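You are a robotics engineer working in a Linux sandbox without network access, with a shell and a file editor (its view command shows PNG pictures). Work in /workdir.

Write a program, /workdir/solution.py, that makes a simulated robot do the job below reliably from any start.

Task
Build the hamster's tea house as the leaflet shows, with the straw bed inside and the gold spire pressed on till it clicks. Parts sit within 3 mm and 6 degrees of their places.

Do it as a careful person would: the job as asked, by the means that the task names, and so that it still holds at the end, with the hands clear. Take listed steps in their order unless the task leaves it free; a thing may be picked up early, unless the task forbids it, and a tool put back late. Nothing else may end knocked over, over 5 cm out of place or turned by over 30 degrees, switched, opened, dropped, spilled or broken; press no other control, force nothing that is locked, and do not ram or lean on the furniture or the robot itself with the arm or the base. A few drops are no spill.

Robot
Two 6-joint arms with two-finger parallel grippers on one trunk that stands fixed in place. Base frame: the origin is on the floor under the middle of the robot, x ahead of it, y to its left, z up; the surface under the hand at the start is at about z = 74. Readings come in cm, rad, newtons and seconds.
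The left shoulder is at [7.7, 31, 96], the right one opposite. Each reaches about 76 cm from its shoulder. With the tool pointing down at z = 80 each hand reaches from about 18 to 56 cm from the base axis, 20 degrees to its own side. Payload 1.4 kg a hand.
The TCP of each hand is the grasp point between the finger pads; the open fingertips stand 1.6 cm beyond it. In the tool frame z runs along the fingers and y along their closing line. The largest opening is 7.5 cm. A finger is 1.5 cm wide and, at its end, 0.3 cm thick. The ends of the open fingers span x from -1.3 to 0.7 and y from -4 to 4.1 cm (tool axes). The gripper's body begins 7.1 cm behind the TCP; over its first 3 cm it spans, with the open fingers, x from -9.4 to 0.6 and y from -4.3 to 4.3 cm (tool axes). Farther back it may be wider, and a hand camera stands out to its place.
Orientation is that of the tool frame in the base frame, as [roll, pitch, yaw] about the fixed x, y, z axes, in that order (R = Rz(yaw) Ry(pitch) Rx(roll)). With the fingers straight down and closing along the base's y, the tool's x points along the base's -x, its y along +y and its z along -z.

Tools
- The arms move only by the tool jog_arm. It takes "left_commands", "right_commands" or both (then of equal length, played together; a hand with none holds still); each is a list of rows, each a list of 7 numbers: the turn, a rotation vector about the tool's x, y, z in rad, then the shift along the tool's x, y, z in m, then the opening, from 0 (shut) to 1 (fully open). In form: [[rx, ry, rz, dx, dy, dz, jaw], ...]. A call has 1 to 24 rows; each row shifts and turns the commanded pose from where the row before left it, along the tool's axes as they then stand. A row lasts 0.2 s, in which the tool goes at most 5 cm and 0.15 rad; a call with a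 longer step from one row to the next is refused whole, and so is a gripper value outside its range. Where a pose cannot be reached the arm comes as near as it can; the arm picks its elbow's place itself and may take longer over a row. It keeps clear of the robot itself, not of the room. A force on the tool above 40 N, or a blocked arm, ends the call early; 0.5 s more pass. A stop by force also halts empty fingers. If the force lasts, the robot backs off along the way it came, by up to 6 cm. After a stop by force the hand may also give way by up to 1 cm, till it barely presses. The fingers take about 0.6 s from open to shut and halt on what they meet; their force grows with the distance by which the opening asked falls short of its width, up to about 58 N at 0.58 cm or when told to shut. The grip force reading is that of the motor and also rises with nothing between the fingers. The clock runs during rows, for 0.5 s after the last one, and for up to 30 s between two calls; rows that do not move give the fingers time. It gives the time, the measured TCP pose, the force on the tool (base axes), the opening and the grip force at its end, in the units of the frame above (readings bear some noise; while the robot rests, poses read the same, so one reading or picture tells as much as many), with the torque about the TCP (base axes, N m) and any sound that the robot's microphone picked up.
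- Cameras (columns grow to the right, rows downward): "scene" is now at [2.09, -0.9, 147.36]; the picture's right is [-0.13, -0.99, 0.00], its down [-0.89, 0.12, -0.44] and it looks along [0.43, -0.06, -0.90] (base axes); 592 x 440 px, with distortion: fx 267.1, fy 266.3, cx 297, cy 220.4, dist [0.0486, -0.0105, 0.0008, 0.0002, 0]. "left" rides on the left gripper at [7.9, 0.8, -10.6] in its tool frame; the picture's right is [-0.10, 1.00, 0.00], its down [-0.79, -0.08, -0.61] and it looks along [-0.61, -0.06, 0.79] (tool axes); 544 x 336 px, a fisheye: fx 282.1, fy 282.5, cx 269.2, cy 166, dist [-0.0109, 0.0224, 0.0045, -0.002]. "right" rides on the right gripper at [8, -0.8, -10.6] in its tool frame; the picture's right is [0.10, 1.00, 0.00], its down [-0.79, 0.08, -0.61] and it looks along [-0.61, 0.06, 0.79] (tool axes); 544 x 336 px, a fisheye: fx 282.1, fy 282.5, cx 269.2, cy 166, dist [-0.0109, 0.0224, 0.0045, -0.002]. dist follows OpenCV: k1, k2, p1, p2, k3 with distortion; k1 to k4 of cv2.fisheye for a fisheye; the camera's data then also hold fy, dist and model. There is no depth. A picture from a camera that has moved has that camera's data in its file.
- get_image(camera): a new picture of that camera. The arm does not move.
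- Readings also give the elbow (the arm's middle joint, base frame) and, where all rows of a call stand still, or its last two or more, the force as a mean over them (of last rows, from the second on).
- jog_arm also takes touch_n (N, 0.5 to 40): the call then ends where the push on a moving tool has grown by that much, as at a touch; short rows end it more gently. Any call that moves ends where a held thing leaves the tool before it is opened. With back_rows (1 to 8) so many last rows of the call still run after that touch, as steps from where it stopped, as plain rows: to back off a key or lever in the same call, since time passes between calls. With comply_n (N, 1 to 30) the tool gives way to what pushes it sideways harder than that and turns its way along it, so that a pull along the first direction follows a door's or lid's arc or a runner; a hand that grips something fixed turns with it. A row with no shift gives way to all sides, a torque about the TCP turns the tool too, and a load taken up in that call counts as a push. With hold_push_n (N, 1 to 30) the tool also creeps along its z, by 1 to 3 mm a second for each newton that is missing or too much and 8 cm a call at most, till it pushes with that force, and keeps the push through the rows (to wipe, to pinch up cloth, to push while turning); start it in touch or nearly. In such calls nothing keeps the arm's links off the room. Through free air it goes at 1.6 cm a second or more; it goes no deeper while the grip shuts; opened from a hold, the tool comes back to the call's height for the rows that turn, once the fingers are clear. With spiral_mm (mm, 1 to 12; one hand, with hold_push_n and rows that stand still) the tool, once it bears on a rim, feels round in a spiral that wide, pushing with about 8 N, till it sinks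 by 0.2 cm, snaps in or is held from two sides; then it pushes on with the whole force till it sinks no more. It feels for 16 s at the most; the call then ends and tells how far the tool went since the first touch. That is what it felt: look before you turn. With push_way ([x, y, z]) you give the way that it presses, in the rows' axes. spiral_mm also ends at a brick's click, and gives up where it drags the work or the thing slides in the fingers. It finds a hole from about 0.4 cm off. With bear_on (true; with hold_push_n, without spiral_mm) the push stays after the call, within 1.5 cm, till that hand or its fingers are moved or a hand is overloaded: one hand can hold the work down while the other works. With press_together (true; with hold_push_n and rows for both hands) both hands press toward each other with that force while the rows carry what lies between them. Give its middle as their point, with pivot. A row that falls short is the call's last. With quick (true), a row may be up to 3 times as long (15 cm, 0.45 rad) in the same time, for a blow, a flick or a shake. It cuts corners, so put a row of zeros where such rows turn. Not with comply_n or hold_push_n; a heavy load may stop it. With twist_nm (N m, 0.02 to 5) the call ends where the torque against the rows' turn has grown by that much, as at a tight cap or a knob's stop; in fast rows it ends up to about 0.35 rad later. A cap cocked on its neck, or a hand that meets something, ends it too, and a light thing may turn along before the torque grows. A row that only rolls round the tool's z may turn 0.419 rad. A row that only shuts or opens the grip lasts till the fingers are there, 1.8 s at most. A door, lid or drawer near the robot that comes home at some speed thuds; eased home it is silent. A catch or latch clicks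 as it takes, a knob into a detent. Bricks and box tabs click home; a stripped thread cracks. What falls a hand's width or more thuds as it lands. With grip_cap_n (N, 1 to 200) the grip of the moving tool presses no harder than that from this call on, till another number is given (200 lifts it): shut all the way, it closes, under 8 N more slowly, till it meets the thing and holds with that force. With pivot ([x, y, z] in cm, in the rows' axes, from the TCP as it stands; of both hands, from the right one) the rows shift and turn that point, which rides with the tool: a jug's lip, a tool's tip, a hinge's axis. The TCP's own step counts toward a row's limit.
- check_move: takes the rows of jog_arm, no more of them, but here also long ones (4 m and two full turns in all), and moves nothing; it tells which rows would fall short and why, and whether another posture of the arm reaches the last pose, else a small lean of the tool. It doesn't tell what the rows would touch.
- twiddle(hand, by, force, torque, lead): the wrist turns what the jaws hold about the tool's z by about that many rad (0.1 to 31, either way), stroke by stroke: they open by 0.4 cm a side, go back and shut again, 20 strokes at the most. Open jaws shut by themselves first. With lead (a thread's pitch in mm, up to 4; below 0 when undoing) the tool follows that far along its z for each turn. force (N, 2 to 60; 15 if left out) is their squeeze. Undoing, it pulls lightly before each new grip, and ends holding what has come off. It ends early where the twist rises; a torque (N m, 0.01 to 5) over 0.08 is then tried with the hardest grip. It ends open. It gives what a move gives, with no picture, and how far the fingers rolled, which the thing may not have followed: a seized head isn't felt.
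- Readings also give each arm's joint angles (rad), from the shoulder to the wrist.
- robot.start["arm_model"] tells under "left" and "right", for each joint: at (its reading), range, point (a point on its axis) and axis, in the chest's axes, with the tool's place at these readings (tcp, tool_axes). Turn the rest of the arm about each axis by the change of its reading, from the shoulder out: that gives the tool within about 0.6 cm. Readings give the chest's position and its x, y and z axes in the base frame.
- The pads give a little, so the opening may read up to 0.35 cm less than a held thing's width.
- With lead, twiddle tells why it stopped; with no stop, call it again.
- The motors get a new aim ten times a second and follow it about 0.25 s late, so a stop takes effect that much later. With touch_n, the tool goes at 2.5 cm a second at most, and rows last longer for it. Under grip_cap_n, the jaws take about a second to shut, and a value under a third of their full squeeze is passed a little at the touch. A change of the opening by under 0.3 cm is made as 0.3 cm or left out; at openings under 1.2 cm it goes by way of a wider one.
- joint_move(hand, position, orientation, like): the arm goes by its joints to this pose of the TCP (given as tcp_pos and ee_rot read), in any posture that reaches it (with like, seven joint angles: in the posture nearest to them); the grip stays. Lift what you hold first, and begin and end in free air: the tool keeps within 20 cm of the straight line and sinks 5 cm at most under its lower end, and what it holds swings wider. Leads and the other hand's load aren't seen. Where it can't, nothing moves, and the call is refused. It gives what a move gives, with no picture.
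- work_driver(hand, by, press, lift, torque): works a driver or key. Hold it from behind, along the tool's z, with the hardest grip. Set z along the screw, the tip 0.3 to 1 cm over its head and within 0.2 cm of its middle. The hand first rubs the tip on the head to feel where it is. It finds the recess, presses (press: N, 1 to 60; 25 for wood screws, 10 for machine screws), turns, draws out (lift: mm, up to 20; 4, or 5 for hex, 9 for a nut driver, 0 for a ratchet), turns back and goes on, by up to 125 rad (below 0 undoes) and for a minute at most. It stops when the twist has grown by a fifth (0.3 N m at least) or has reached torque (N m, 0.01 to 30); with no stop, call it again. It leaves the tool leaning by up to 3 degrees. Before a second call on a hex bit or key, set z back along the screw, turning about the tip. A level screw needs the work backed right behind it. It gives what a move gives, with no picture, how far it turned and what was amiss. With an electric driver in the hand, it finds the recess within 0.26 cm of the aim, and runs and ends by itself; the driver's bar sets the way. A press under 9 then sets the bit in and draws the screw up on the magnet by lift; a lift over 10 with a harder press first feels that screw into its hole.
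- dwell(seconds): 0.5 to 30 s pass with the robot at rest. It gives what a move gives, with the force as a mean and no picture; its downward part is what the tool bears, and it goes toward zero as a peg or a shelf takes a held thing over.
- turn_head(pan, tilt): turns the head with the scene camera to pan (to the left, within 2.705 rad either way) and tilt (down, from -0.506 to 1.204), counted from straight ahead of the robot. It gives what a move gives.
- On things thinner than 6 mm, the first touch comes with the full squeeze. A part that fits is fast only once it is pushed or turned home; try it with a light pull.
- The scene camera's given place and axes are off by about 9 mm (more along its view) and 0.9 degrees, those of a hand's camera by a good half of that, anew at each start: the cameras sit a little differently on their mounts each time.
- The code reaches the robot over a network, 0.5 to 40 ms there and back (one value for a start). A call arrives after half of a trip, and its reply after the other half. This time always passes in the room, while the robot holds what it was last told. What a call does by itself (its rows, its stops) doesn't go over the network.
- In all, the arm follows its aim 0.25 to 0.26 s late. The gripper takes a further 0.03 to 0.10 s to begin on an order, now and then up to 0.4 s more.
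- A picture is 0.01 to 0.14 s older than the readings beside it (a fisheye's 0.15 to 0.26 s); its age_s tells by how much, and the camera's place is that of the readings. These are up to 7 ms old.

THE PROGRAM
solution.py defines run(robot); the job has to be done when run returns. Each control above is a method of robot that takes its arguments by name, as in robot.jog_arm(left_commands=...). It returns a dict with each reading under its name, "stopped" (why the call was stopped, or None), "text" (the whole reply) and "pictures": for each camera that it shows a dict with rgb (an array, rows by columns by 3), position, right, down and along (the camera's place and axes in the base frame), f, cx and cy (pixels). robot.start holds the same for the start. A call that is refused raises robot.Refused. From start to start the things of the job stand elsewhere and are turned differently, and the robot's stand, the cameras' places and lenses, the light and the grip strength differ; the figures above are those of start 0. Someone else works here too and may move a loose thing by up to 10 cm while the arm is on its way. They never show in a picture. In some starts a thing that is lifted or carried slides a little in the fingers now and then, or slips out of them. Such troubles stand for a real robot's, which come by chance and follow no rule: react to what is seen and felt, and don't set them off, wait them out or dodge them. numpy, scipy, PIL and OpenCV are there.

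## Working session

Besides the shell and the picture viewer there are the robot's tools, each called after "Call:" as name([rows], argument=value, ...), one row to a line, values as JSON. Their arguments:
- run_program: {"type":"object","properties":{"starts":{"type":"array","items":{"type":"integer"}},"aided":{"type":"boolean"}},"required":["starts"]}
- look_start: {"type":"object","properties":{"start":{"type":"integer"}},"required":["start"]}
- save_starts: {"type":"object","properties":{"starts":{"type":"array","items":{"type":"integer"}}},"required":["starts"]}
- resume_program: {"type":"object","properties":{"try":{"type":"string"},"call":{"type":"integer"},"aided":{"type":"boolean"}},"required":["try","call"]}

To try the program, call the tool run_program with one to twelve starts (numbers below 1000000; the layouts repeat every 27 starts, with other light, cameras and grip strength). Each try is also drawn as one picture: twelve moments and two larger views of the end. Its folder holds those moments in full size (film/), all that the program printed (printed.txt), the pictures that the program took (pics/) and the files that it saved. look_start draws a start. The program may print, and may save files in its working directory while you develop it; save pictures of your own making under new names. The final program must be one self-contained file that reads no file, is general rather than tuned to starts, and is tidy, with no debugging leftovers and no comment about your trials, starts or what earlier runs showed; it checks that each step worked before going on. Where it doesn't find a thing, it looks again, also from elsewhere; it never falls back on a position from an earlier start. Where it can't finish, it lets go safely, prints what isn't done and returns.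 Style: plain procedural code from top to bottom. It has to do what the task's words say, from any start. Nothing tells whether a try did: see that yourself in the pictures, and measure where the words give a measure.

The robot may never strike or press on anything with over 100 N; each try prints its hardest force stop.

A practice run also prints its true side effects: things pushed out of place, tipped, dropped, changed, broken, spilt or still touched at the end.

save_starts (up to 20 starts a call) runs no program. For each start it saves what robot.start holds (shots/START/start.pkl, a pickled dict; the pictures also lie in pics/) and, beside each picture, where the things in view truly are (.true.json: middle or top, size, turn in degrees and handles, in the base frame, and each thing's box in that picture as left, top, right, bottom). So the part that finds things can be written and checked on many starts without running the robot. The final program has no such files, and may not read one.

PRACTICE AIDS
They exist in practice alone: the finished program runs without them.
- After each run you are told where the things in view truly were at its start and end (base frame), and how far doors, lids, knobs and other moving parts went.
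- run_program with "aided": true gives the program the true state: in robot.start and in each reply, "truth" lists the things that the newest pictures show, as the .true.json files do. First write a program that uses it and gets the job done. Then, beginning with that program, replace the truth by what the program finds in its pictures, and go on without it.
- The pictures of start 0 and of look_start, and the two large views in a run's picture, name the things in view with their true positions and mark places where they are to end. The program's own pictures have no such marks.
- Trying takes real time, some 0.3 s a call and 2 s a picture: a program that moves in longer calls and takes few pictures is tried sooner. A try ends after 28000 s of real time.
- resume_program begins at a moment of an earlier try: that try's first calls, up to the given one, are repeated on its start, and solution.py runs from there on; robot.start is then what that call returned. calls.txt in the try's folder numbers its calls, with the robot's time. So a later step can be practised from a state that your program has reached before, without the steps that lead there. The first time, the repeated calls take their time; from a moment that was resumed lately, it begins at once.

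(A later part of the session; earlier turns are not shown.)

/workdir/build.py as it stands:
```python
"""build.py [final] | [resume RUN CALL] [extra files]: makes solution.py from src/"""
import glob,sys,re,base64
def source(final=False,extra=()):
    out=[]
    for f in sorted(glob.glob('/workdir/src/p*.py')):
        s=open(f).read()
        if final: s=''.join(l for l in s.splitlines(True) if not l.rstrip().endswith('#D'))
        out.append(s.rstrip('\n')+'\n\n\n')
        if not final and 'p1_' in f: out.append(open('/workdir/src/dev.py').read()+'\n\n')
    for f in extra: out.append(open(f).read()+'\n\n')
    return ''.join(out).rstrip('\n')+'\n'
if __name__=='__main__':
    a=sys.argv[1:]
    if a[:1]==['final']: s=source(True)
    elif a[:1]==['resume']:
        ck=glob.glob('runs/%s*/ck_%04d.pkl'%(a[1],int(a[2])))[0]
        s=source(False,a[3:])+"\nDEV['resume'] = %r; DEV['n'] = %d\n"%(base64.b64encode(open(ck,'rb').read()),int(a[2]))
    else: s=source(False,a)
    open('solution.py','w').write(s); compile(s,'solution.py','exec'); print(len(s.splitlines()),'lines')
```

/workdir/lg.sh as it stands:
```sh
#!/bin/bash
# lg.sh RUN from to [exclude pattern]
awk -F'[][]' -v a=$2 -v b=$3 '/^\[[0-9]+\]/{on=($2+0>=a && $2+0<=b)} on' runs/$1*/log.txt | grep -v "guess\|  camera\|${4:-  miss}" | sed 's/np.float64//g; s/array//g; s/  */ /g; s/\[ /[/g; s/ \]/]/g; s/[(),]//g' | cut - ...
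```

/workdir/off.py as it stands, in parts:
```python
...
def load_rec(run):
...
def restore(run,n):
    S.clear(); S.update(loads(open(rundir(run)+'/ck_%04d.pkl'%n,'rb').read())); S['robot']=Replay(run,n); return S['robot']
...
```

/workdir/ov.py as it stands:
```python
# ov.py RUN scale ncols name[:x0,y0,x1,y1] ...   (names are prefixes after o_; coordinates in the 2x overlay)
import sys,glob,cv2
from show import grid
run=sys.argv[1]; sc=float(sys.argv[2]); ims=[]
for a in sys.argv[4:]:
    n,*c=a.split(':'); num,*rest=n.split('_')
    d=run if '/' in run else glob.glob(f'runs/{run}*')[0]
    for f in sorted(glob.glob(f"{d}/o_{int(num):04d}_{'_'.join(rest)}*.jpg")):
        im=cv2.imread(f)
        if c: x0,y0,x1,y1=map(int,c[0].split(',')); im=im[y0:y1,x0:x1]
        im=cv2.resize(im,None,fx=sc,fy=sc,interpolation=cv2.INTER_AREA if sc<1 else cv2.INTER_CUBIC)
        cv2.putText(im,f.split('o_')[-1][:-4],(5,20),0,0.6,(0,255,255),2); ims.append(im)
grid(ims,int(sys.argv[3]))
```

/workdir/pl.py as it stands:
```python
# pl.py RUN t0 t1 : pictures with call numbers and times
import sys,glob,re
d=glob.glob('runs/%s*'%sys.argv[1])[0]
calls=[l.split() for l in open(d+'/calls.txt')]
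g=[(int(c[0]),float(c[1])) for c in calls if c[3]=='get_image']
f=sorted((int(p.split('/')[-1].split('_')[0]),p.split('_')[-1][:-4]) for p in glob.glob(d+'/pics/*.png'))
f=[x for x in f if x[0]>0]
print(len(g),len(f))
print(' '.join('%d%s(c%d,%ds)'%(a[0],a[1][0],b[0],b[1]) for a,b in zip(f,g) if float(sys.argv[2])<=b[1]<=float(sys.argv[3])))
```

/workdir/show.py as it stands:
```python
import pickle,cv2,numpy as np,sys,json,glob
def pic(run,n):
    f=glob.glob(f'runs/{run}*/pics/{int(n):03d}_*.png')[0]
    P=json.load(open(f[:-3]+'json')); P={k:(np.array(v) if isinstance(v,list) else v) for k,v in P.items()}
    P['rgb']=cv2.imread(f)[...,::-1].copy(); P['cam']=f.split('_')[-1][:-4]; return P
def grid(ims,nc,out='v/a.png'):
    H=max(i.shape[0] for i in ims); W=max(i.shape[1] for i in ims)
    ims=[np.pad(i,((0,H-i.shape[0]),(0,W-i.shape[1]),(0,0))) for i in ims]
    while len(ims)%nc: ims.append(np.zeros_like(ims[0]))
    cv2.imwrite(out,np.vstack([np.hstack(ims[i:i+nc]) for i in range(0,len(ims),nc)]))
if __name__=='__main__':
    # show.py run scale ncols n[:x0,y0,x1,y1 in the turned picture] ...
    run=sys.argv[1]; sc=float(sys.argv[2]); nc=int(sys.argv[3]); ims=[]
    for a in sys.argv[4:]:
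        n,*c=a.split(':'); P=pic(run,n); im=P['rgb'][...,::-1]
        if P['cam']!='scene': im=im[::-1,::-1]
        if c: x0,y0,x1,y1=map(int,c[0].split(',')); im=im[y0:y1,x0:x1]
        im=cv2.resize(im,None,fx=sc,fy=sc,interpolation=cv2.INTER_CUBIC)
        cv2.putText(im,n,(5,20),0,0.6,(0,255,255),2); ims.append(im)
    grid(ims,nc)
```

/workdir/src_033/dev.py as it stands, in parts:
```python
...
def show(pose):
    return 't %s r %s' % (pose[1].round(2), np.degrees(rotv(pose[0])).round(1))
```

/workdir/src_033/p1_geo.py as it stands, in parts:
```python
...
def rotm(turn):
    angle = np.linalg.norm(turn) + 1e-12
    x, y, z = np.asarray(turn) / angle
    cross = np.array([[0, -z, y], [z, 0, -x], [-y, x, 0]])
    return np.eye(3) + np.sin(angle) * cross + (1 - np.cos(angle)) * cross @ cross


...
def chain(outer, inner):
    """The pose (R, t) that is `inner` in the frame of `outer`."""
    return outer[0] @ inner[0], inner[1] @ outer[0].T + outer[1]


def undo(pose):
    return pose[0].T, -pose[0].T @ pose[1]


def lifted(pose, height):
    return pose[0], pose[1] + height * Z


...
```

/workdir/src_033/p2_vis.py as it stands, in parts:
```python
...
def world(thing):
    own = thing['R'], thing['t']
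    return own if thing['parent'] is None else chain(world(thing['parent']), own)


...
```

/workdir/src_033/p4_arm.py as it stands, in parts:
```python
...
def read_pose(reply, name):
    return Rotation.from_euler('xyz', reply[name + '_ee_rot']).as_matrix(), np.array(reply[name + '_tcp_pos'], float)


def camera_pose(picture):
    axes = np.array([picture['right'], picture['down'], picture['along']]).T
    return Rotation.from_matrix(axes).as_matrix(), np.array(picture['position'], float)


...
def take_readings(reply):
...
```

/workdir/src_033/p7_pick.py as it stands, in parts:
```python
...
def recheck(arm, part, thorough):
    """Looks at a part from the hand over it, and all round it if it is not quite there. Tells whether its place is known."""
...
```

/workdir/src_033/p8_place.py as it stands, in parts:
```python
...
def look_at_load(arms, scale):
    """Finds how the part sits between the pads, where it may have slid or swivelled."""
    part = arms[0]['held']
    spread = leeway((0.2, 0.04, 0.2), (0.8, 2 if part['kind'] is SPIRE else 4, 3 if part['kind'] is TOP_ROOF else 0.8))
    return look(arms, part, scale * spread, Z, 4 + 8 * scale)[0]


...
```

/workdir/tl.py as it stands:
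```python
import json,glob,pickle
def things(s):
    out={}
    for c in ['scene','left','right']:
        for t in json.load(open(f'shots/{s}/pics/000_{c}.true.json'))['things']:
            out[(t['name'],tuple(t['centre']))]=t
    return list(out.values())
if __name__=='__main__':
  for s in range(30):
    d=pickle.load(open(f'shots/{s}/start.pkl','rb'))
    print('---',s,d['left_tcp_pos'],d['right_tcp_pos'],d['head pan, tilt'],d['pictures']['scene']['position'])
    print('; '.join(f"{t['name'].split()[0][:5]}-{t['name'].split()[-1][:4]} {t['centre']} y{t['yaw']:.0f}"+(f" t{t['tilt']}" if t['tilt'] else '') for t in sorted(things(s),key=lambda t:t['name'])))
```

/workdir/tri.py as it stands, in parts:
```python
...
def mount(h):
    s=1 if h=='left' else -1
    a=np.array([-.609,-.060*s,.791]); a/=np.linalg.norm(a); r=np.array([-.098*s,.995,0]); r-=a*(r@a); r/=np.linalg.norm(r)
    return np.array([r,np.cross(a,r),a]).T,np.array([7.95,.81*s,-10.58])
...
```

View /workdir/v/a.png

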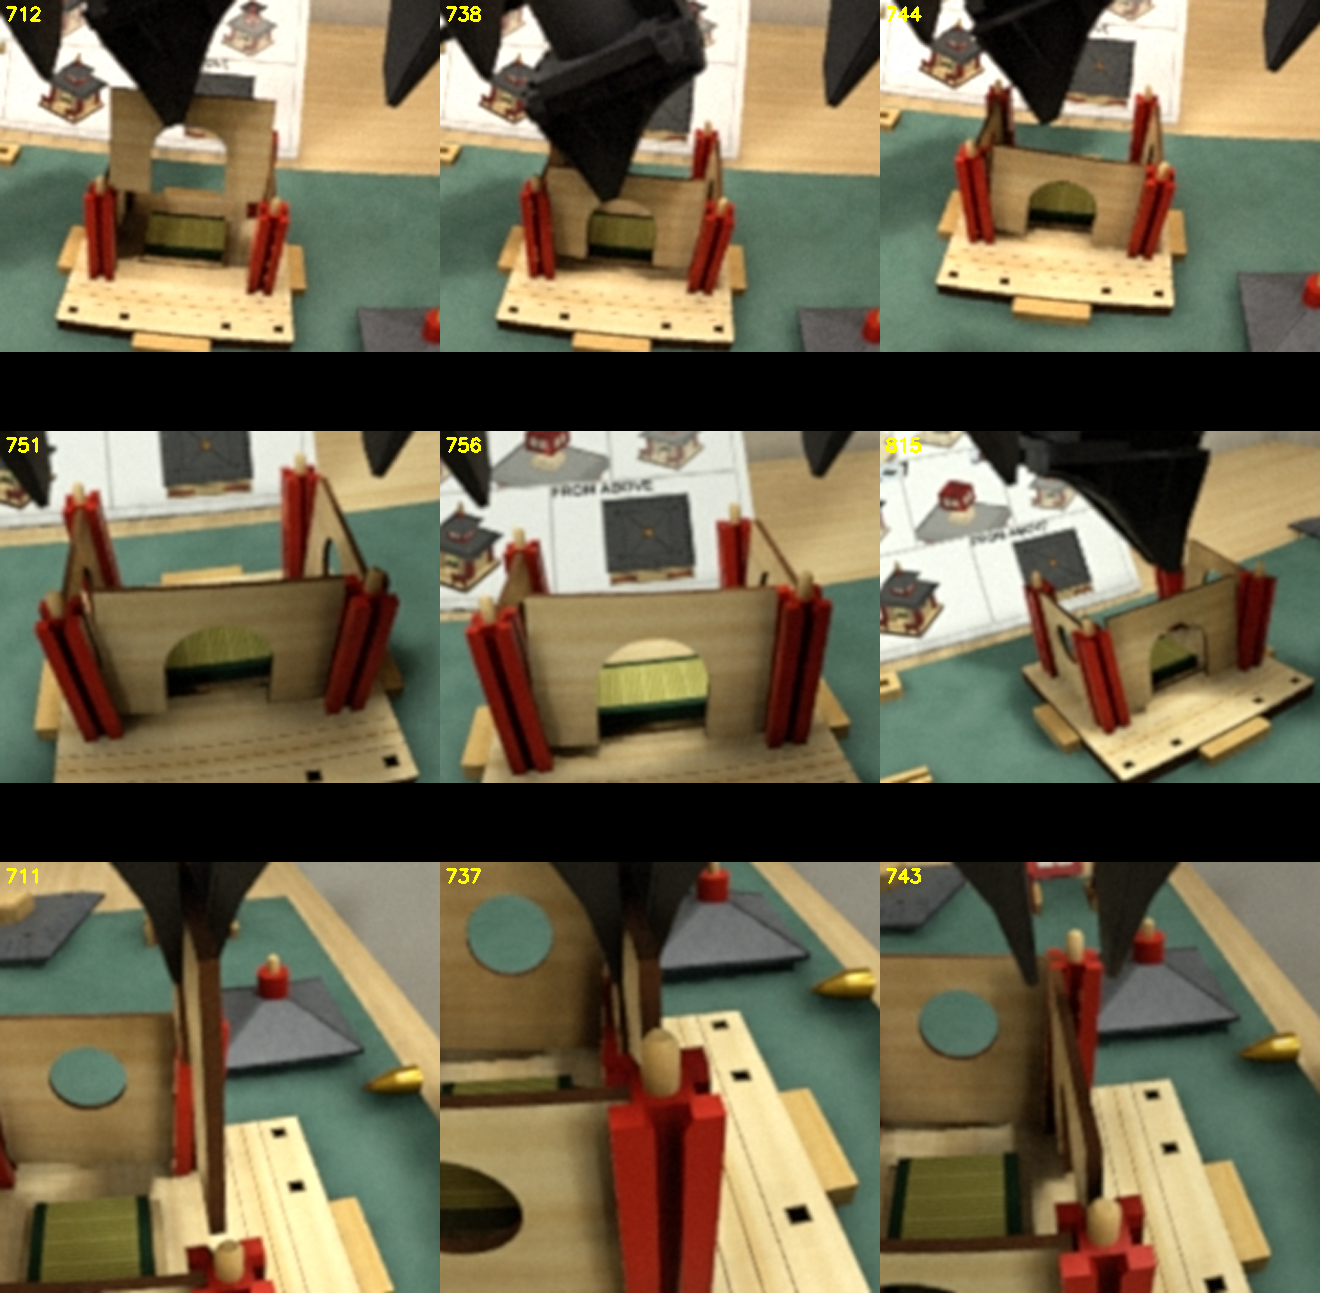

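```bash
cd /workdir && cat off.py; ls *.py | tr '\n' ' '; echo; ./lg.sh 035_start279 520 720 'miss \|widen\|follow' 150 | head -90
```

```text
import sys,pickle,glob,json,time
import build
exec(compile(build.source(),'sol','exec'))
from show import grid
cv2.setNumThreads(1)
DEV['dir']='/workdir/v'; DEV['snaps']=False
class Start:
    class Refused(Exception): pass
    def __init__(s,n): s.start=pickle.load(open(f'shots/{n}/start.pkl','rb'))
from tl import things as truth_things
def floor_of(s):
    T=truth_things(s)
    for t in T:
        if 'floor' in t['name']: return t['centre'][:2]
    for t in T:
        if 'doorway' in t['name']: return [round(t['centre'][0]+.8,1),round(t['centre'][1]-21.5,1)]
    for t in T:
        if 'paper' in t['name']: return [round(t['centre'][0]-5.2,1),round(t['centre'][1]-30,1)]
    p=[t['centre'] for t in T if 'railing' in t['name']]
    return [round(max(c[0] for c in p)+2.5,1),round(p[0][1]+32.5,1)]
NAMES=dict(bed='straw',wide_roof='wide',storey='storey',top_roof='pointed',spire='spire')
def true_of(s,key):
    F=np.r_[floor_of(s),75.7]
    for t in truth_things(s):
        if NAMES[key] in t['name']: return np.array(t['centre'])-F,t['yaw'],t['tilt']
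class Diverged(Exception): pass
def rundir(run): return sorted(glob.glob(f"/workdir/runs/{run}*"),key=len)[0]
def load_rec(run):
    d=rundir(run); rec=pickle.load(open(d+'/rec.pkl','rb'))
    files=sorted(glob.glob(d+'/pics/*.png'),key=lambda f:int(f.split('/')[-1].split('_')[0]))
    first=[f for f in files if f.split('/')[-1].startswith('000_')]; rest_=[f for f in files if f not in first]; k=0
    for n,name,kw,r in rec:
        if isinstance(r,dict):
            for c,p in r['pictures'].items():
                if name=='start': p['file']=([f for f in first if c in f.split('/')[-1]] or [None])[0]
                elif k<len(rest_):
                    while k<len(rest_)-1 and not (c in rest_[k].split('/')[-1] and np.allclose(json.load(open(rest_[k][:-3]+'json'))['position'],p['position'])): k+=1
                    p['file']=rest_[k]; k+=1
    return {n:(name,kw,r) for n,name,kw,r in rec}
def with_rgb(r):
    r=dict(r); r['pictures']={c:dict(p,rgb=cv2.imread(p['file'])[...,::-1].copy()) for c,p in r['pictures'].items() if p.get('file')}; return r
class Replay:
    class Refused(Exception): pass
    def __init__(s,run,n=0):
        s.rec=load_rec(run); s.start=with_rgb(s.rec[min(s.rec)][2]); DEV['n']=n
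    def __getattr__(s,name):
        def call(**k):
            DEV['n']+=1
            if DEV['n'] not in s.rec or s.rec[DEV['n']][0]!=name: raise Diverged(DEV['n'],name)
            r=s.rec[DEV['n']][2]
            if isinstance(r,str): raise s.Refused(r)
            return with_rgb(r)
        return call
def restore(run,n):
    S.clear(); S.update(loads(open(rundir(run)+'/ck_%04d.pkl'%n,'rb').read())); S['robot']=Replay(run,n); return S['robot']
def view_at(n):
    """the picture of call n on the present state's camera"""
    r=with_rgb(S['robot'].rec[n][2]); c,p=list(r['pictures'].items())[0]
    return make_view(p,c,S['scene'] if c=='scene' else S['arms'][c=='right']['eye'])
import types
def replay(run,n,stop,fn):
    """replays fn from checkpoint n; gives (views,lines) of the snap at call `stop`"""
    restore(run,n); got={}
    class Done(Exception): pass
    def sn(views,lines,label=''):
        if DEV['n']>=stop: got.update(views=views,lines=lines); raise Done
    g=globals(); old=g['snap']; g['snap']=sn
    try: fn()
    except Done: pass
    g['snap']=old
    return got['views'],got['lines']
def wire(im,view,things,sc,col=(0,255,255)):
    for th in things:
        R,t=world(th); m=th['model']
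        for a,b in m['points'][m['edges']]:
            p=(project(view,np.linspace(a,b,6)@R.T+t)+.5)*sc-.5
            if view['lens']['model']=='fisheye': p=np.array(im.shape[1::-1])-1-p
            cv2.polylines(im,[np.round(p*16).astype('i4')],False,col,1,cv2.LINE_AA,4)
    return im
def nextstep(): install(*steps()[S['next']])
def pts(make,g): return np.vstack([c for c,_ in make(g)])
def bundle(G,jobs,free,keys,reach=4,sig=.3,spacing=3):
    allth={id(t):t for j in jobs for t in j[1]}.values()
    L=gather(jobs,free,reach,spacing); cols=np.zeros((len(L['job']),len(keys))); cache={}
    for j,(v,things,wanted) in enumerate(jobs):
        for k,th in enumerate(things):
            m=(L['job']==j)&(L['number']==k)
            if not m.any() or 'make' not in th: continue
            if id(th['make']) not in cache:
                p0=pts(th['make'],G); cache[id(th['make'])]=[(pts(th['make'],{**G,key:G[key]+.01})-p0)/.01 for key in keys]
            e=th['model']['edges'][L['edge'][m]]; s=L['share'][m][:,None]; R=world(th)[0]
            for c,d in enumerate(cache[id(th['make'])]):
                if not d.any(): continue
                D=(d[e[:,0]]*(1-s)+d[e[:,1]]*s)@R.T
                cols[m,c]=((project(v,L['point'][m]+1e-3*D)-L['pixel'][m])*L['normal'][m]).sum(1)*1e3*sig
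    L['slopes']=np.hstack([L['slopes'],cols])
    start=np.concatenate([t['step'] for t in free]+[np.zeros(len(keys))])
    step,firm=settle(L,start,np.zeros_like(start),(reach/2,reach/3,reach/3,reach/4))
    for k,t in enumerate(free): set_step(t,(start+step)[6*k:6*k+6])
    sd=np.sqrt(np.diag(np.linalg.inv(firm)))[6*len(free):]*sig
    for c,key in enumerate(keys): G[key]+=step[6*len(free)+c]*sig
    remake(G,allth)
    print('met',L['met'][L['clear']].mean().round(3),'rms',L['miss'][L['met']].std().round(3),' '.join('%s=%.2f(%.2f)'%(k,G[k],e) for k,e in zip(keys,sd)))
    return L
def remake(G,things):
    sh={}
    for th in things:
        if 'make' in th:
            if id(th['make']) not in sh: sh[id(th['make'])]=shape(th['make'](G))
            th['model']=sh[id(th['make'])]
def collect(run,n,stop,fn=None):
    """replays from checkpoint n; gives frozen (n, views, things) of each look up to call `stop`"""
    restore(run,n); got=[]
    class Done(Exception): pass
    def sn(views,lines,label=''):
        th=[dict(node(*world(t),t['model']),kind=t.get('kind'),fixed=t.get('fixed'),held=t['parent'] is not None) for t in sights()]
        got.append((DEV['n'],[dict(node(*world(v)),lens=v['lens'],rgb=v['rgb'].astype('f2')) for v in views],th))
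        if DEV['n']>=stop: raise Done
    g=globals(); old=g['snap']; g['snap']=sn
    try: (fn or nextstep)()
    except (Done,Diverged,Trouble) as e: print(run,n,'ended',DEV['n'],type(e).__name__,e)
    g['snap']=old
    return got
def thaw(v):
    v['rgb']=v['rgb'].astype('f4'); v['maps']=colour_maps(v['rgb']); return v
an10.py an11.py an12.py an13.py an14.py an4.py an5.py an6.py an7.py an8.py an9.py b1.py b2.py b3.py b4.py b5.py b6.py b7.py bl.py bl2.py bl3.py bl4.py build.py c1.py chk.py dev_035.py e1.py e10.py e11.py e12.py e2.py e3.py e4.py e5.py e6.py e7.py e8.py e9.py ed.py exlib.py f1.py f2.py f3.py fake.py final_034.py g1.py hb.py hb2.py hb3.py hb4.py head.py hj.py hs.py kin.py kin2.py lab.py last.py lay.py lim.py lw.py m1.py m2.py mj.py mkck.py mod.py mont.py mot.py off.py ov.py par.py pf.py pf2.py pf3.py pf4.py pf5.py pl.py plot.py pr.py q1.py q2.py q3.py reach.py rect.py s1.py s2.py s3.py s4.py s5.py s6.py show.py solution.py sp.py sv.py t1.py t10.py t11.py t12.py t13.py t14.py t15.py t16.py t17.py t18.py t19.py t2.py t20.py t3.py t4.py t5.py t6.py t7.py t8.py t9.py tl.py top.py tr.py tri.py vis.py w1.py w2.py w3.py x1.py x2.py x3.py x4.py x5.py x6.py zm.py zp.py 
[520] look ['left' 0.78 [0.07 -0.05 0.06 -0.07 -0.19 -0.11]]
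[520] part wall 0.86 [0.01 -0. -0. 0.02 -0.05 -0.01] t [-0.79 21.5 -0.] r [0. -0. -0.]
[523] look ['left' 0.79 [0.01 0.01 0.  0.01 -0.02 0.04]]
[523] part wall 0.86 [-0.01 0.03 -0. -0.08 0.04 -0.18] t [-0.8 21.53 -0.] r [-0.1 -0. -0.2]
[528] gap 0.32 force 34.00
[532] watch t [-22.82 -1.61 27.2] r [0. 147.3 0.]
[537] look ['left' 0.78 [0.1  0.11 -0.09 0.38 0.06 -0.14] 'right' 0.75 [-0.15 -0.06 0.04 -0.37 -0.32 0.24]]
[537] part wall 0.85 [-0.06 -0.01 0.13 -0.39 -0.01 -0.08] t [-3.1 -0.03 9.27] r [1. 0.4 -0.6]
[537] line up True 0 [0.4 0.03 0.53 -1.04 -0.4 0.6]
[548] look ['left' 0.81 [0.04 0.02 0.04 -0.01 -0.06 0.04] 'right' 0.76 [-0.03 0.  -0.02 -0.  -0.06 -0.01]]
[548] part wall 0.77 [0.01 -0. 0.03 -0. 0.25 0.01] t [-2.64 0.11 9.85] r [0.8 0.3 -0.1]
[548] line up True 1 [-0.06 -0.11 -0.05 -0.82 -0.33 0.05]
[548] line up False 0 [0.02 -0.18 -1. -1.18 -0.75 0.05]
[554] look ['left' 0.8 [0.01 -0.01 -0.01 0.06 -0.  0.05] 'right' 0.76 [-0.02 -0.01 -0.01 0.01 -0.03 -0.01]]
[554] part wall 0.86 [-0.02 -0. -0.01 0.01 -0.23 -0.01] t [-2.67 -0.11 8.98] r [-0.3 -0.1 0.]
[554] line up False 1 [0.05 0.04 -0.13 -0.05 -0.28 -0.03]
[554] lower 5.78 [-0.03 0.11 -5.78 0.32 0.14 -0.03] F [1.3 -0.6 0.1]
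[555] lower 5.77 [-0.04 0.11 -5.77 0.27 0.24 -0.09] F [1.9 -1.2 0.7]
[556] lower 5.75 [-0.02 0.11 -5.75 0.27 0.24 -0.09] F [-0.8 0.7 -0.2]
[557] lower 5.74 [-0.04 0.08 -5.74 0.05 0.35 -0.01] F [0.6 0.5 -0.3]
[558] lower 5.63 [-0. 0.05 -5.63 -0.02 0.27 -0.06] F [-1.6 2.0 -1.0]
[559] lower 5.64 [-0.07 0.15 -5.64 0.16 0.34 -0.02] F [0.6 -0.6 0.0]
[560] lower 5.44 [-0.09 -0.06 -5.44 -0.26 0.2 -0.22] F [0.8 -0.1 0.3]
[561] lower 5.34 [-0.04 -0.09 -5.34 -0.22 0. -0.16] F [-2.9 0.7 -0.1]
[562] lower 5.34 [-0.18 0.12 -5.34 0.25 0.1 -0.22] F [2.7 -2.6 0.8]
[563] lower 5.21 [-0.07 0.1 -5.21 0.01 -0.07 -0.09] F [-7.4 5.7 -3.3]
[564] lower 4.99 [-0.01 0.12 -4.99 -0.31 -0.45 -0.08] F [2.0 -0.9 1.4]
[565] lower 4.68 [0.08 -0.1 -4.68 -0.86 -0.78 -0.16] F [-1.7 1.4 -0.7]
[566] lower 4.67 [-0.12 0.08 -4.67 -0.54 -0.44 -0.07] F [-1.1 1.6 1.1]
[567] lower 4.65 [-0.14 0.06 -4.65 -0.54 -0.43 -0.18] F [-2.4 0.9 0.5]
[568] lower 4.62 [-0.12 0.08 -4.62 -0.54 -0.43 -0.18] F [-2.5 2.7 0.5]
[569] lower 4.62 [-0.14 0.07 -4.62 -0.55 -0.48 -0.15] F [0.9 -0.3 1.7]
[570] lower 4.15 [-0.09 -0.1 -4.15 -0.86 -0.79 -0.21] F [-4.5 3.9 0.2]
[571] lower 3.02 [0.13 -0.12 -3.02 -0.3 -0.42 0.] F [7.8 -5.9 1.7]
[572] lower 2.83 [-0.22 0.09 -2.83 0.03 0.11 -0.09] F [-0.4 0.2 1.3]
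[573] lower 2.47 [-0.13 0.01 -2.47 -0.23 -0.19 -0.09] F [-1.8 0.6 0.9]
[574] lower 1.95 [0.03 -0.01 -1.95 -0.33 -0.75 -0.02] F [-4.4 3.0 -0.2]
[575] lower 1.57 [-0.1 0.16 -1.57 -0.32 -0.61 0.01] F [-1.3 1.6 1.4]
[576] lower 0.82 [0.11 0.03 -0.82 -0.89 -1.22 0.06] F [-3.2 3.0 1.0]
[577] lower 0.57 [0.03 0.14 -0.57 -0.77 -1.14 0.11] F [-3.1 2.9 1.6]
[578] lower -0.05 [-0.07 0.06 0.05 -0.2 0.18 0.07] F [6.5 -5.2 0.4]
[581] look ['left' 0.78 [-0.02 -0.05 -0.01 0.06 -0.01 0.24] 'right' 0.75 [-0.03 0.  -0.01 -0.02 -0.04 0.03]]
[581] part wall 0.89 [0.01 -0. -0.04 -0.03 -0.03 -0.] t [-2.63 -0.02 3.04] r [0.2 -0.2 0.2]
[581] lowered -0.16 [-0.07 0.02 0.16 -0.23 0.17 -0.22]
[587] look ['left' 0.82 [0.06 0.08 0.01 0.03 -0.01 0.05] 'right' 0.73 [-0.01 -0.  -0.01 0.01 -0.02 -0.]]
[587] part wall 0.85 [0.01 -0. -0. -0.02 0.3 0.38] t [-2.69 -0. 1.2] r [-0. 0.3 0.4]
[587] stuck at 2.00 0.56 2.00
[587] stuck at 1.60 0.64 1.50
[587] stuck at 1.20 0.75 1.17
[587] stuck at 0.80 0.75 0.76
[587] stuck at 0.40 0.80 0.36
[587] placed 0.85 [-0.01 0. 0. 0.02 -0.3 -0.38]
[587] ===== step 8 wall robot t 760.10 real 1179.66 cpu 97.39
[587] plan left 6.04 open 2.56 lean 45.00 t [5.2 33.4 6.45] r [100.8 100.8 -41.8] to t [5.7 0. 3.2] r [0. 0. 0.] 5.2 2
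[592] look ['left' 0.79 [0.03 -0.14 0.02 -0.54 -0.4  0.07]]
[592] part wall 0.86 [-0.01 -0.01 -0. -0.01 -0.12 -0.] t [5.19 29.99 -0.] r [-0. -0.1 -0.]
[595] look ['left' 0.79 [-0.02 -0.07 0.  -0.04 0.02 -0.1]]
[595] part wall 0.79 [-0.01 0. -0. 0.03 0.01 0.05] t [5.18 29.99 -0.] r [0. -0.1 0.]
[602] gap 0.32 force 32.10
[605] watch t [-11.79 -1.36 20.9] r [0. 137.3 0.]
[610] look ['left' 0.68 [-0.22 0.22 -0.14 0.27 0.18 0.08] 'right' 0.69 [0.15 -0.04 0.06 0.18 0.03 -0.06]]
[610] part wall 0.94 [0.03 -0.01 -0.05 -0.07 -0.2 0.22] t [5.08 0.21 9.7] r [0.3 0.3 -0.9]
[610] line up True 0 [0.62 -0.21 0.1 -0.28 -0.34 0.88]
[625] look ['left' 0.71 [0.08 0.11 0.02 -0.06 0.01 0.06] 'right' 0.72 [0.01 -0.01 0.01 0.01 0.04 0.03]]
[625] part wall 0.95 [0. -0. -0.01 0. -0.02 0.03] t [5.4 0.17 9.6] r [0.2 0.4 0.4]
[625] line up True 1 [0.3 -0.17 0.2 -0.22 -0.36 -0.38]
[633] look ['left' 0.73 [0.02 -0.17 0.05 -0.03 -0.05 -0.14] 'right' 0.72 [0.  0.  0.01 0.  0.02 0.02]]
[633] part wall 0.93 [-0.01 -0. 0.01 0.02 0.15 0.01] t [5.52 0.01 9.65] r [-0.4 -0.5 0.2]
[633] line up True 2 [0.18 -0.01 0.15 0.41 0.5 -0.23]
[639] look ['left' 0.75 [0.01 0.01 -0.  -0.02 0.05 0.03] 'right' 0.71 [0.01 0.  -0.  0.  0.01 0.]]
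[639] part wall 0.96 [0. -0. -0. 0.02 -0.14 -0.] t [5.75 -0.08 9.75] r [-0.6 -0.9 0.2]
[639] line up True 3 [-0.05 0.08 0.05 0.63 0.88 -0.24]
[639] line up False 0 [0.04 0.03 -0.9 0.38 0.44 -0.24]
[654] look ['left' 0.7 [-0.08 -0.06 -0.02 0.06 0.07 -0.19] 'right' 0.71 [0.  -0.  0.01 0.01 0.01 0.02]]
[654] part wall 0.94 [-0.04 -0. -0.03 0.04 0.17 -0.] t [6.39 -0.44 10.79] r [-1.2 -2. -0.2]
[654] line up False 1 [-0.61 0.39 -1.94 0.91 1.6 0.21]
[669] look ['left' 0.73 [0.25 0.09 0.05 -0.08 -0.2  0.32] 'right' 0.7 [-0.  -0.01 0.01 -0.  0.01 0.01]]
[669] part wall 0.93 [0.03 0. 0. -0.01 -0.14 0.06] t [6. -0.03 8.76] r [-1.1 -1.5 0.4]
[669] line up False 2 [-0.22 -0.02 0.09 0.85 1.08 -0.41]
[683] look ['left' 0.71 [-0.1  -0.02 -0.04 0.01 0.14 -0.08] 'right' 0.7 [-0.01 0.  -0.  0.  0.  0.02]]
[683] part wall 0.93 [0. -0. -0.01 0.07 0.03 -0.] t [5.69 -0.05 8.87] r [-0. -0.5 -0.1]
[683] line up False 3 [0.09 0. -0.02 -0.24 0.08 0.1]
[690] look ['left' 0.7 [-0.06 -0.12 0.03 -0.04 -0.03 -0.1] 'right' 0.7 [-0.  -0.  0.  0.  0.  0.01]]
[690] part wall 0.94 [-0.01 -0. 0.01 0.02 0.01 0.01] t [5.69 -0.1 8.89] r [-0.2 -0.5 -0.2]
[690] line up False 4 [0.1 0.05 -0.04 -0.1 0.08 0.16]
[695] look ['left' 0.69 [0.07 0.1  0.01 0.03 -0.04 0.17] 'right' 0.72 [-0. 0. 0. 0. 0. -0.]]
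[695] part wall 0.89 [0.01 -0. -0.02 -0.01 0.03 0.04] t [5.97 -0.03 9.08] r [0.1 -1.2 0.]
[695] line up False 5 [-0.19 -0.01 -0.23 -0.32 0.72 -0.05]
[705] look ['left' 0.71 [-0.03 -0.02 -0.09 -0.02 0.11 -0.1] 'right' 0.71 [-0.  0.  -0.  0.  -0.01 0.01]]
[705] part wall 0.95 [-0.01 -0. -0.01 0.04 0.03 -0.01] t [5.71 0.02 8.79] r [-0. -1. -0.]
```

```bash
cd /workdir && ls runs/035_start279/ck_* | xargs -n1 basename | tr '\n' ' '; cat > ps.py <<'E'
# pseudo replay of a try without a log, on the state of a logged try at the same start
exec(open('off.py').read())
import show as SH
class Pseudo:
    class Refused(Exception): pass
    def __init__(s,run,ref):
        s.run=run; s.queue=[]; rec=load_rec(ref); st=rec[0][2]
        s.mount={n:chain(undo(read_pose(st,n)),camera_pose(st['pictures'][n])) for n in ('left','right')}
        s.reply=dict(S['reply'])
    def at(s,*ns,**gaps):
        s.queue=[SH.pic(s.run,n) for n in ns]; DEV['n']=ns[0]
        for P in s.queue:
            if P['cam']=='scene': continue
            R,t=chain(camera_pose(P),undo(s.mount[P['cam']]))
            s.reply[P['cam']+'_tcp_pos']=t; s.reply[P['cam']+'_ee_rot']=Rotation.from_matrix(R).as_euler('xyz')
        for k,g in gaps.items(): s.reply[k+'_finger_gap']=g
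        s.reply.update(stopped=None,text=''); take_readings(s.reply)
    def get_image(s,camera):
        P=[p for p in s.queue if p['cam']==camera][0]; return dict(s.reply,pictures={camera:P})
    def jog_arm(s,**k): return s.reply
    joint_move=jog_arm
def log(*a):
    if not str(a[0]).startswith('    '): print('[%d]'%DEV['n'],*[np.round(x,2) if isinstance(x,(float,np.floating)) else x for x in a])
E
cat > p279.py <<'E'
exec(open('ps.py').read())
restore('035_start279',515)
P=S['robot']=Pseudo('034_start279','035_start279'); DEV['snaps']=True
L,R=S['arms']; part=S['parts']['doorway'][0]
P.at(683,left=2.56); recheck(L,part,False)
P.at(686); recheck(L,part,False)
# grasp: assume the hand went 1.8 straight down
pose=lifted(world(L['tool']),-1.8)
part['R'],part['t']=chain(undo(pose),world(part)); part['parent']=L['tool']
print('in hand',show((part['R'],part['t'])))
part['R']=rotm(np.cross(part['R'][:,0]*np.sign(part['R'][1,0]),Y))@part['R']; part['t']=part['t']-Y*(part['R']@[0,0,6.2]+part['t'])[1]
L['held']=part; L['width']=.36; part['fixed']=False
for ns,sc in (((697,698),1),((702,703),.4),((707,708),.4),((711,712),.4),((737,738),.4)):
    P.at(*ns,left=.32,right=6.83); look_at_load([L,R],sc); print('   hand',show((part['R'],part['t'])))
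E
ls runs/035_start279/ck_05*; python3 p279.py
```

```text
ck_0045.pkl ck_0093.pkl ck_0204.pkl ck_0274.pkl ck_0333.pkl ck_0380.pkl ck_0449.pkl ck_0515.pkl ck_0587.pkl ck_0730.pkl ck_0782.pkl ck_0847.pkl ck_0891.pkl ck_0938.pkl ck_0987.pkl ck_1127.pkl runs/035_start279/ck_0515.pkl
runs/035_start279/ck_0587.pkl
[683] look [('left', np.float64(0.78), array([ 0.1 , -0.02,  0.03,  0.16, -0.36, -0.18]))]
[683]   part wall 0.86 [ 0.01  0.01 -0.   -0.11 -0.04 -0.02] t [-0.79 21.51 -0.  ] r [-0.1 -0.  -0. ]
[686] look [('left', np.float64(0.78), array([ 0.01,  0.  ,  0.01,  0.02, -0.01,  0.05]))]
[686]   part wall 0.8 [-0.01  0.02 -0.   -0.04  0.06 -0.16] t [-0.81 21.52 -0.  ] r [-0.2  0.  -0.2]
in hand t [ 1.86 -0.06  6.51] r [-110.  -110.7   29. ]
[697] look [('left', np.float64(0.63), array([ 0.1 ,  0.17, -0.12,  0.39, -0.08, -0.18])), ('right', np.float64(0.76), array([-0.13,  0.01,  0.04, -0.36, -0.25,  0.11]))]
[697]   part wall 0.87 [-0.08 -0.01  0.05 -0.28  0.32  0.15] t [-2.72  0.14  9.55] r [ 1.  -0.  -0.7]
   hand t [1.82 0.02 6.55] r [-110.3 -110.5   30.1]
[702] look [('left', np.float64(0.63), array([-0.09, -0.1 ,  0.01,  0.02,  0.  , -0.13])), ('right', np.float64(0.76), array([-0.04,  0.  ,  0.  , -0.01, -0.05,  0.  ]))]
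[702]   part wall 0.74 [ 0.01 -0.    0.03 -0.02  0.27  0.02] t [-2.64 -0.03  9.81] r [ 0.7 -0.2 -0.4]
   hand t [1.85 0.02 6.56] r [-110.2 -110.3   30.3]
[707] look [('left', np.float64(0.66), array([ 0.03, -0.01,  0.03, -0.01, -0.05, -0.  ])), ('right', np.float64(0.75), array([-0.02,  0.01, -0.01, -0.01, -0.03, -0.01]))]
[707]   part wall 0.73 [-0.01  0.   -0.01  0.02 -0.11 -0.02] t [-2.49 -0.13  9.17] r [ 0.1 -0.8 -0.1]
   hand t [1.83 0.02 6.56] r [-110.3 -110.4   30.2]
[711] look [('left', np.float64(0.66), array([-0.03,  0.02, -0.03,  0.04,  0.05,  0.02])), ('right', np.float64(0.73), array([-0.01,  0.  , -0.01,  0.  , -0.02,  0.  ]))]
[711]   part wall 0.79 [ 0.02  0.   -0.02 -0.01 -0.03  0.04] t [-2.54 -0.04  8.71] r [ 0.4 -0.4 -0.1]
   hand t [1.85 0.02 6.54] r [-110.2 -110.4   30.2]
[737] look [('left', np.float64(0.6), array([ 0.09,  0.05,  0.08,  0.55, -0.33,  0.31])), ('right', np.float64(0.68), array([-0.02, -0.01, -0.  , -0.  , -0.03,  0.02]))]
[737]   part wall 0.8 [-0.03  0.   -0.04 -0.02 -0.38 -0.01] t [-2.61  0.07  3.15] r [1.2 0.3 0.1]
   hand t [1.78 0.03 6.52] r [-110.5 -110.7   29.9]
```

```bash
cd /workdir && python3 ov.py v/ 2 4 711_0:420,300,720,672 711_1:420,300,720,672 737_0:420,300,720,672 737_1:420,300,720,672  707_0:420,300,720,672 707_1:420,300,720,672 702_0:420,300,720,672 702_1:420,300,720,672; python3 - <<'E'
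import cv2
im=cv2.imread('/workdir/v/a.png'); cv2.imwrite('/workdir/v/a.png',cv2.resize(im,None,fx=.75,fy=.75,interpolation=cv2.INTER_AREA))
E
sed -n 659,690p runs/034_start279/calls.txt | awk '{printf "%s %s %s; ", $1,$2,$4}'
```

```text
659 812.1 get_image; 660 812.3 get_image; 661 813.9 jog_arm; 662 814.8 jog_arm; 663 815.7 jog_arm; 664 816.6 jog_arm; 665 817.5 jog_arm; 666 818.4 jog_arm; 667 819.3 jog_arm; 668 820.2 jog_arm; 669 821.1 jog_arm; 670 822.1 jog_arm; 671 823.0 jog_arm; 672 823.9 jog_arm; 673 824.8 jog_arm; 674 825.8 jog_arm; 675 826.7 jog_arm; 676 827.8 jog_arm; 677 828.7 jog_arm; 678 829.6 jog_arm; 679 830.6 jog_arm; 680 831.5 jog_arm; 681 832.4 jog_arm; 682 833.3 jog_arm; 683 834.4 jog_arm; 684 834.4 get_image; 685 835.8 get_image; 686 837.5 jog_arm; 687 839.0 jog_arm; 688 841.3 jog_arm; 689 842.4 jog_arm; 690 842.4 get_image; 
```

View /workdir/v/a.png

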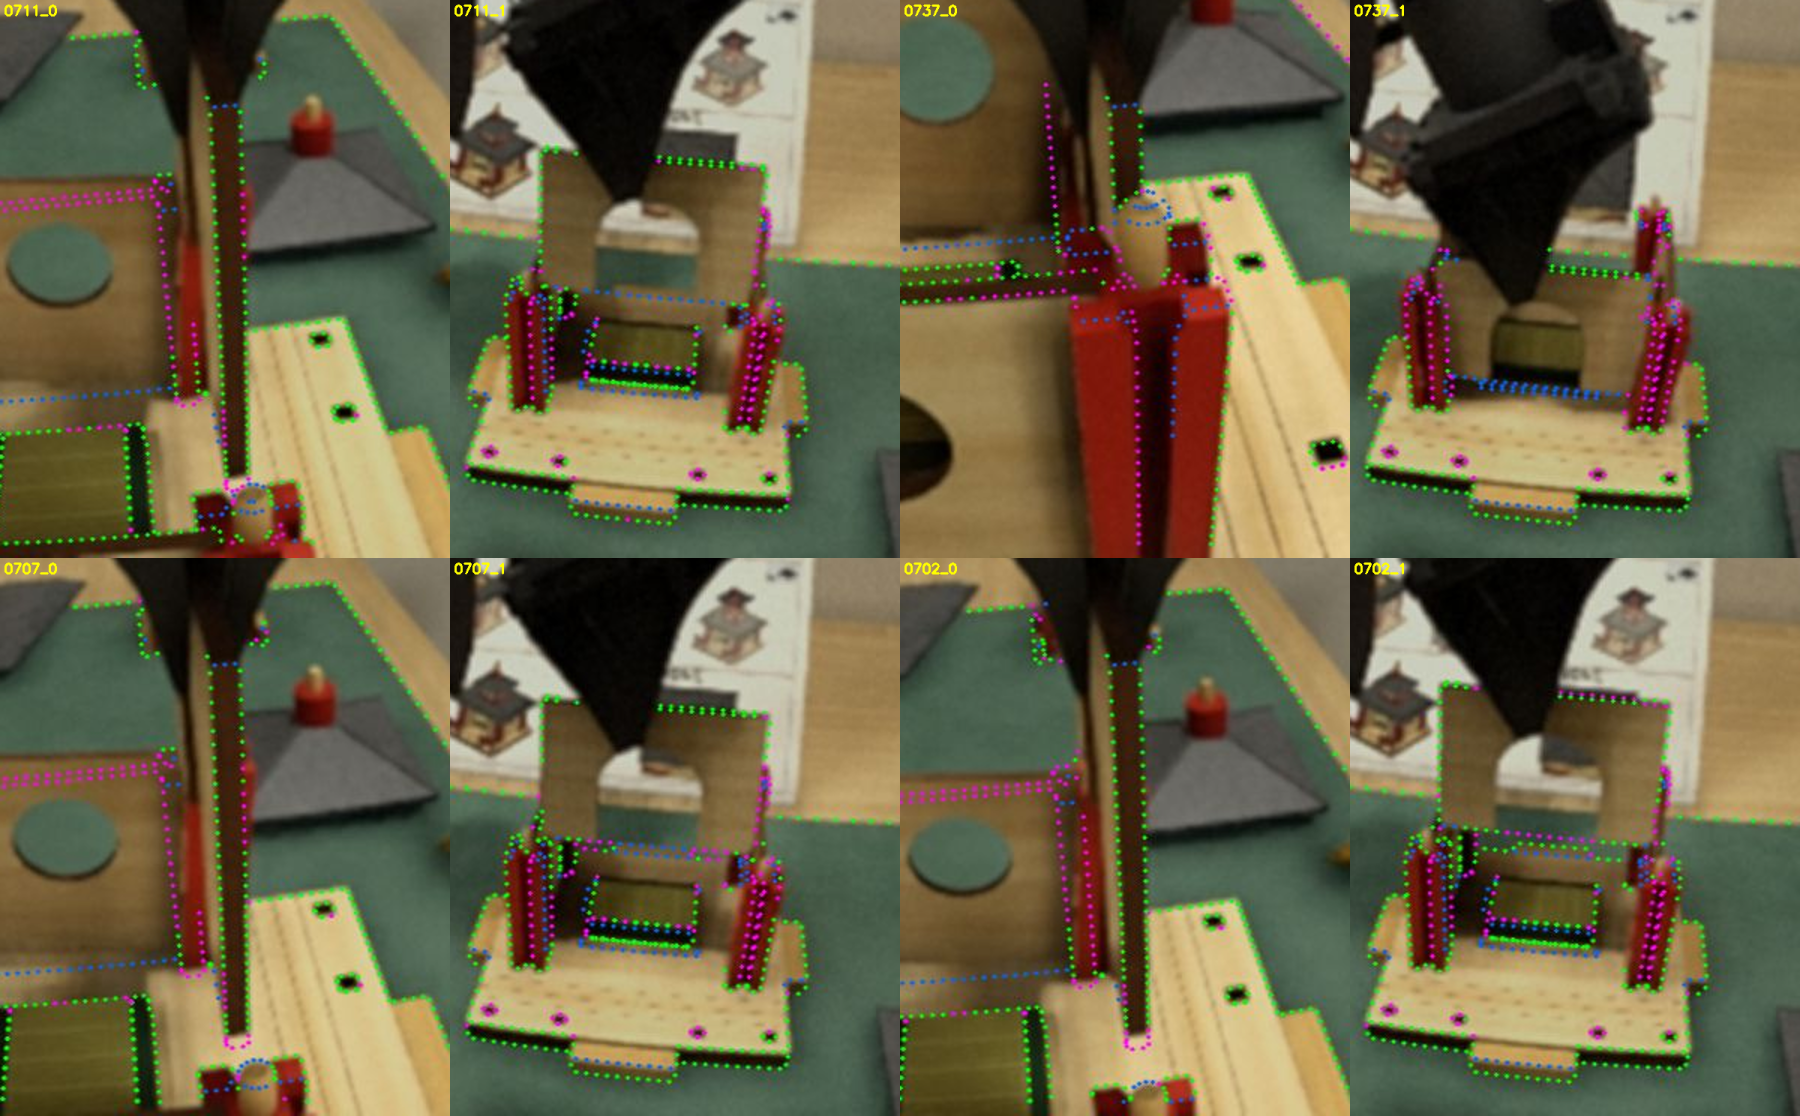

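```bash
cd /workdir && python3 show.py 034_start279 1.6 4 489:170,130,390,336 490:170,130,390,336 513:170,130,390,336 514:170,130,390,336 527:170,130,390,336 528:170,130,390,336 539:170,130,390,336 540:170,130,390,336 546:170,130,390,336 547:170,130,390,336 554:170,130,390,336 557:170,130,390,336 596:170,130,390,336 597:170,130,390,336 602:170,130,390,336 603:170,130,390,336; python3 pl.py 034_start279 380 545
```

```text
657 657
346l(c307,390s) 347r(c308,390s) 356l(c317,399s) 357r(c318,399s) 372l(c332,412s) 373r(c333,413s) 387l(c347,427s) 388r(c348,427s) 392l(c351,430s) 393r(c352,430s) 403l(c362,440s) 404r(c363,440s) 409l(c368,446s) 410r(c369,447s) 416l(c374,456s) 419l(c377,459s) 442l(c399,490s) 443r(c400,490s) 450l(c407,498s) 451r(c408,498s) 462l(c418,507s) 463r(c419,508s) 482l(c438,525s) 483r(c439,525s) 489l(c444,533s) 490r(c445,533s) 495l(c450,541s) 498l(c453,544s)
```

View /workdir/v/a.png

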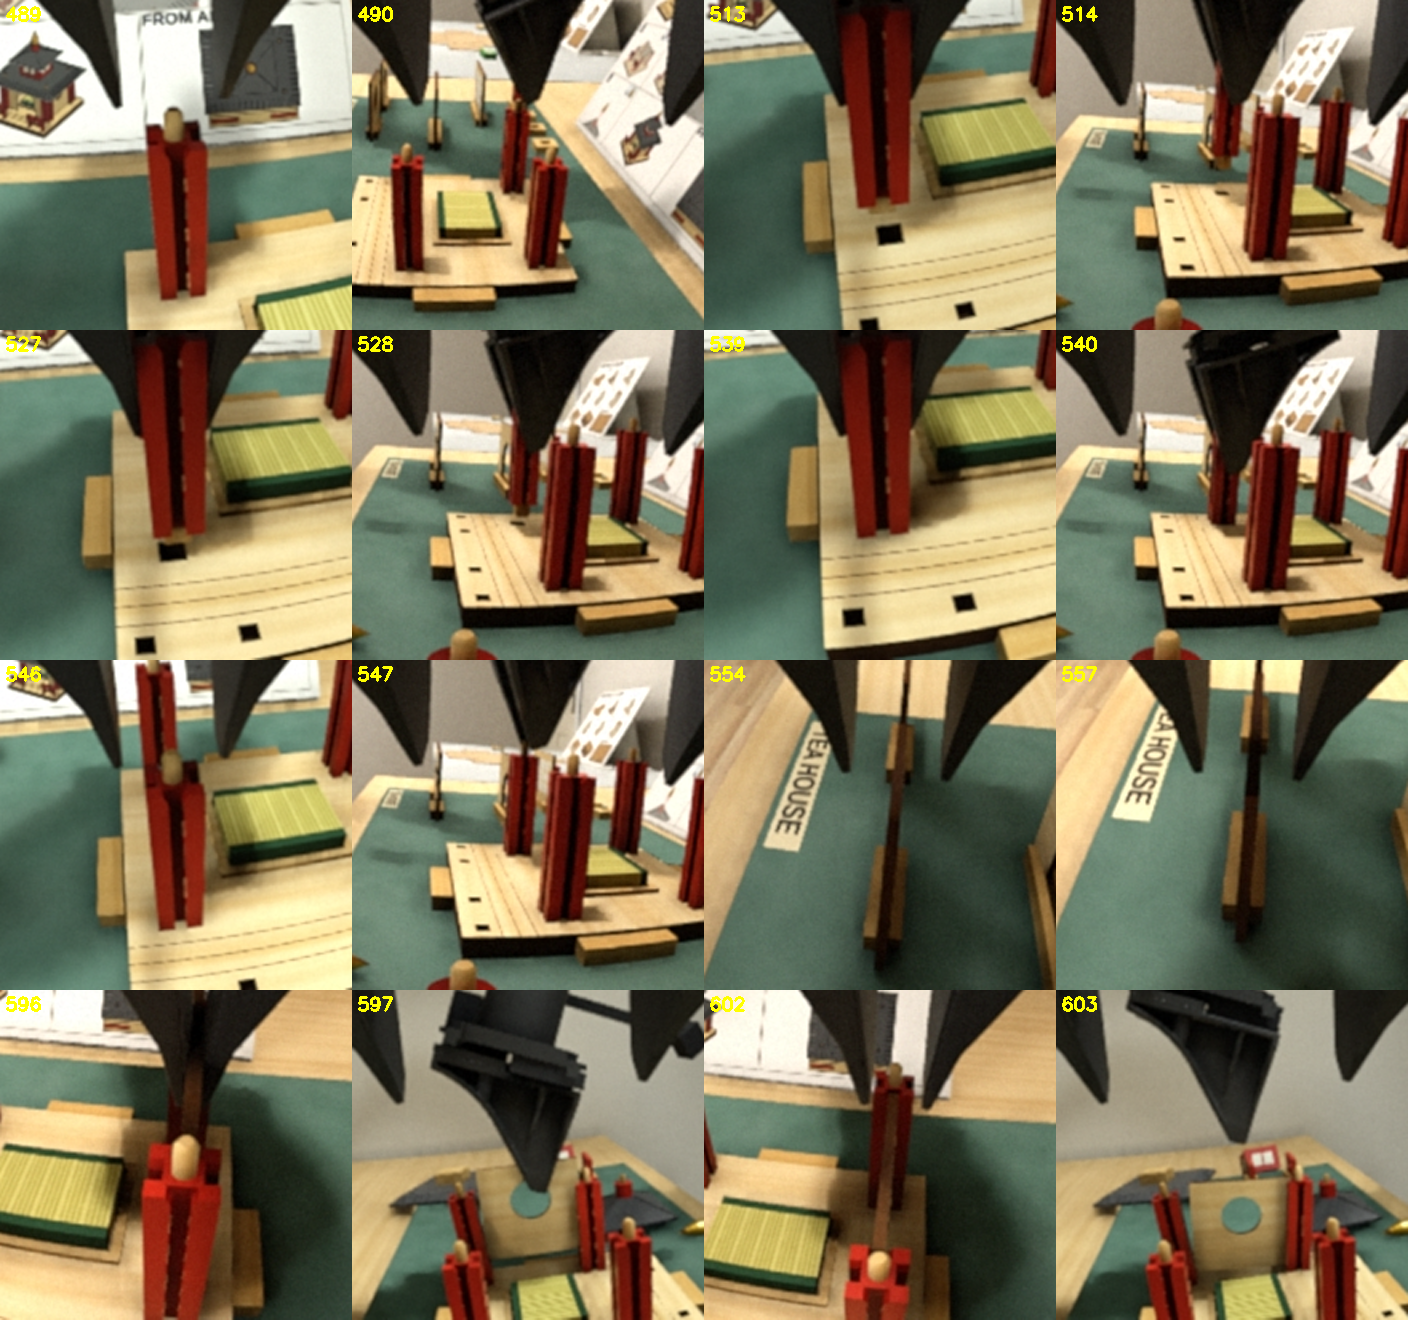

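```bash
cd /workdir && python3 show.py 034_start279 2.6 3 571:200,170,370,336 575:200,170,370,336 580:200,170,370,336 597:200,170,370,336 603:200,170,370,336 608:200,170,370,336 570:200,170,370,336 574:200,170,370,336 579:200,170,370,336;  sed -n 510,560p runs/034_start279/calls.txt | awk '{printf "%s %s %s; ", $1,$2,$4}'
```

```text
510 618.1 get_image; 511 620.0 jog_arm; 512 620.9 jog_arm; 513 623.6 jog_arm; 514 626.3 jog_arm; 515 631.8 jog_arm; 516 632.5 jog_arm; 517 633.2 joint_move; 518 638.4 jog_arm; 519 639.1 joint_move; 520 640.9 jog_arm; 521 642.0 jog_arm; 522 642.0 get_image; 523 642.2 get_image; 524 644.6 jog_arm; 525 645.7 jog_arm; 526 645.7 get_image; 527 645.9 get_image; 528 647.5 jog_arm; 529 648.4 jog_arm; 530 649.5 jog_arm; 531 649.5 get_image; 532 649.8 get_image; 533 651.3 jog_arm; 534 652.2 jog_arm; 535 653.1 jog_arm; 536 654.1 jog_arm; 537 655.0 jog_arm; 538 655.9 jog_arm; 539 656.8 jog_arm; 540 657.7 jog_arm; 541 658.6 jog_arm; 542 659.5 jog_arm; 543 660.4 jog_arm; 544 661.4 jog_arm; 545 662.3 jog_arm; 546 663.4 jog_arm; 547 663.4 get_image; 548 663.7 get_image; 549 665.3 jog_arm; 550 666.8 jog_arm; 551 669.1 jog_arm; 552 670.2 jog_arm; 553 670.2 get_image; 554 670.5 get_image; 555 676.2 jog_arm; 556 676.9 joint_move; 557 678.4 jog_arm; 558 679.5 jog_arm; 559 679.5 get_image; 560 683.3 jog_arm; 
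```

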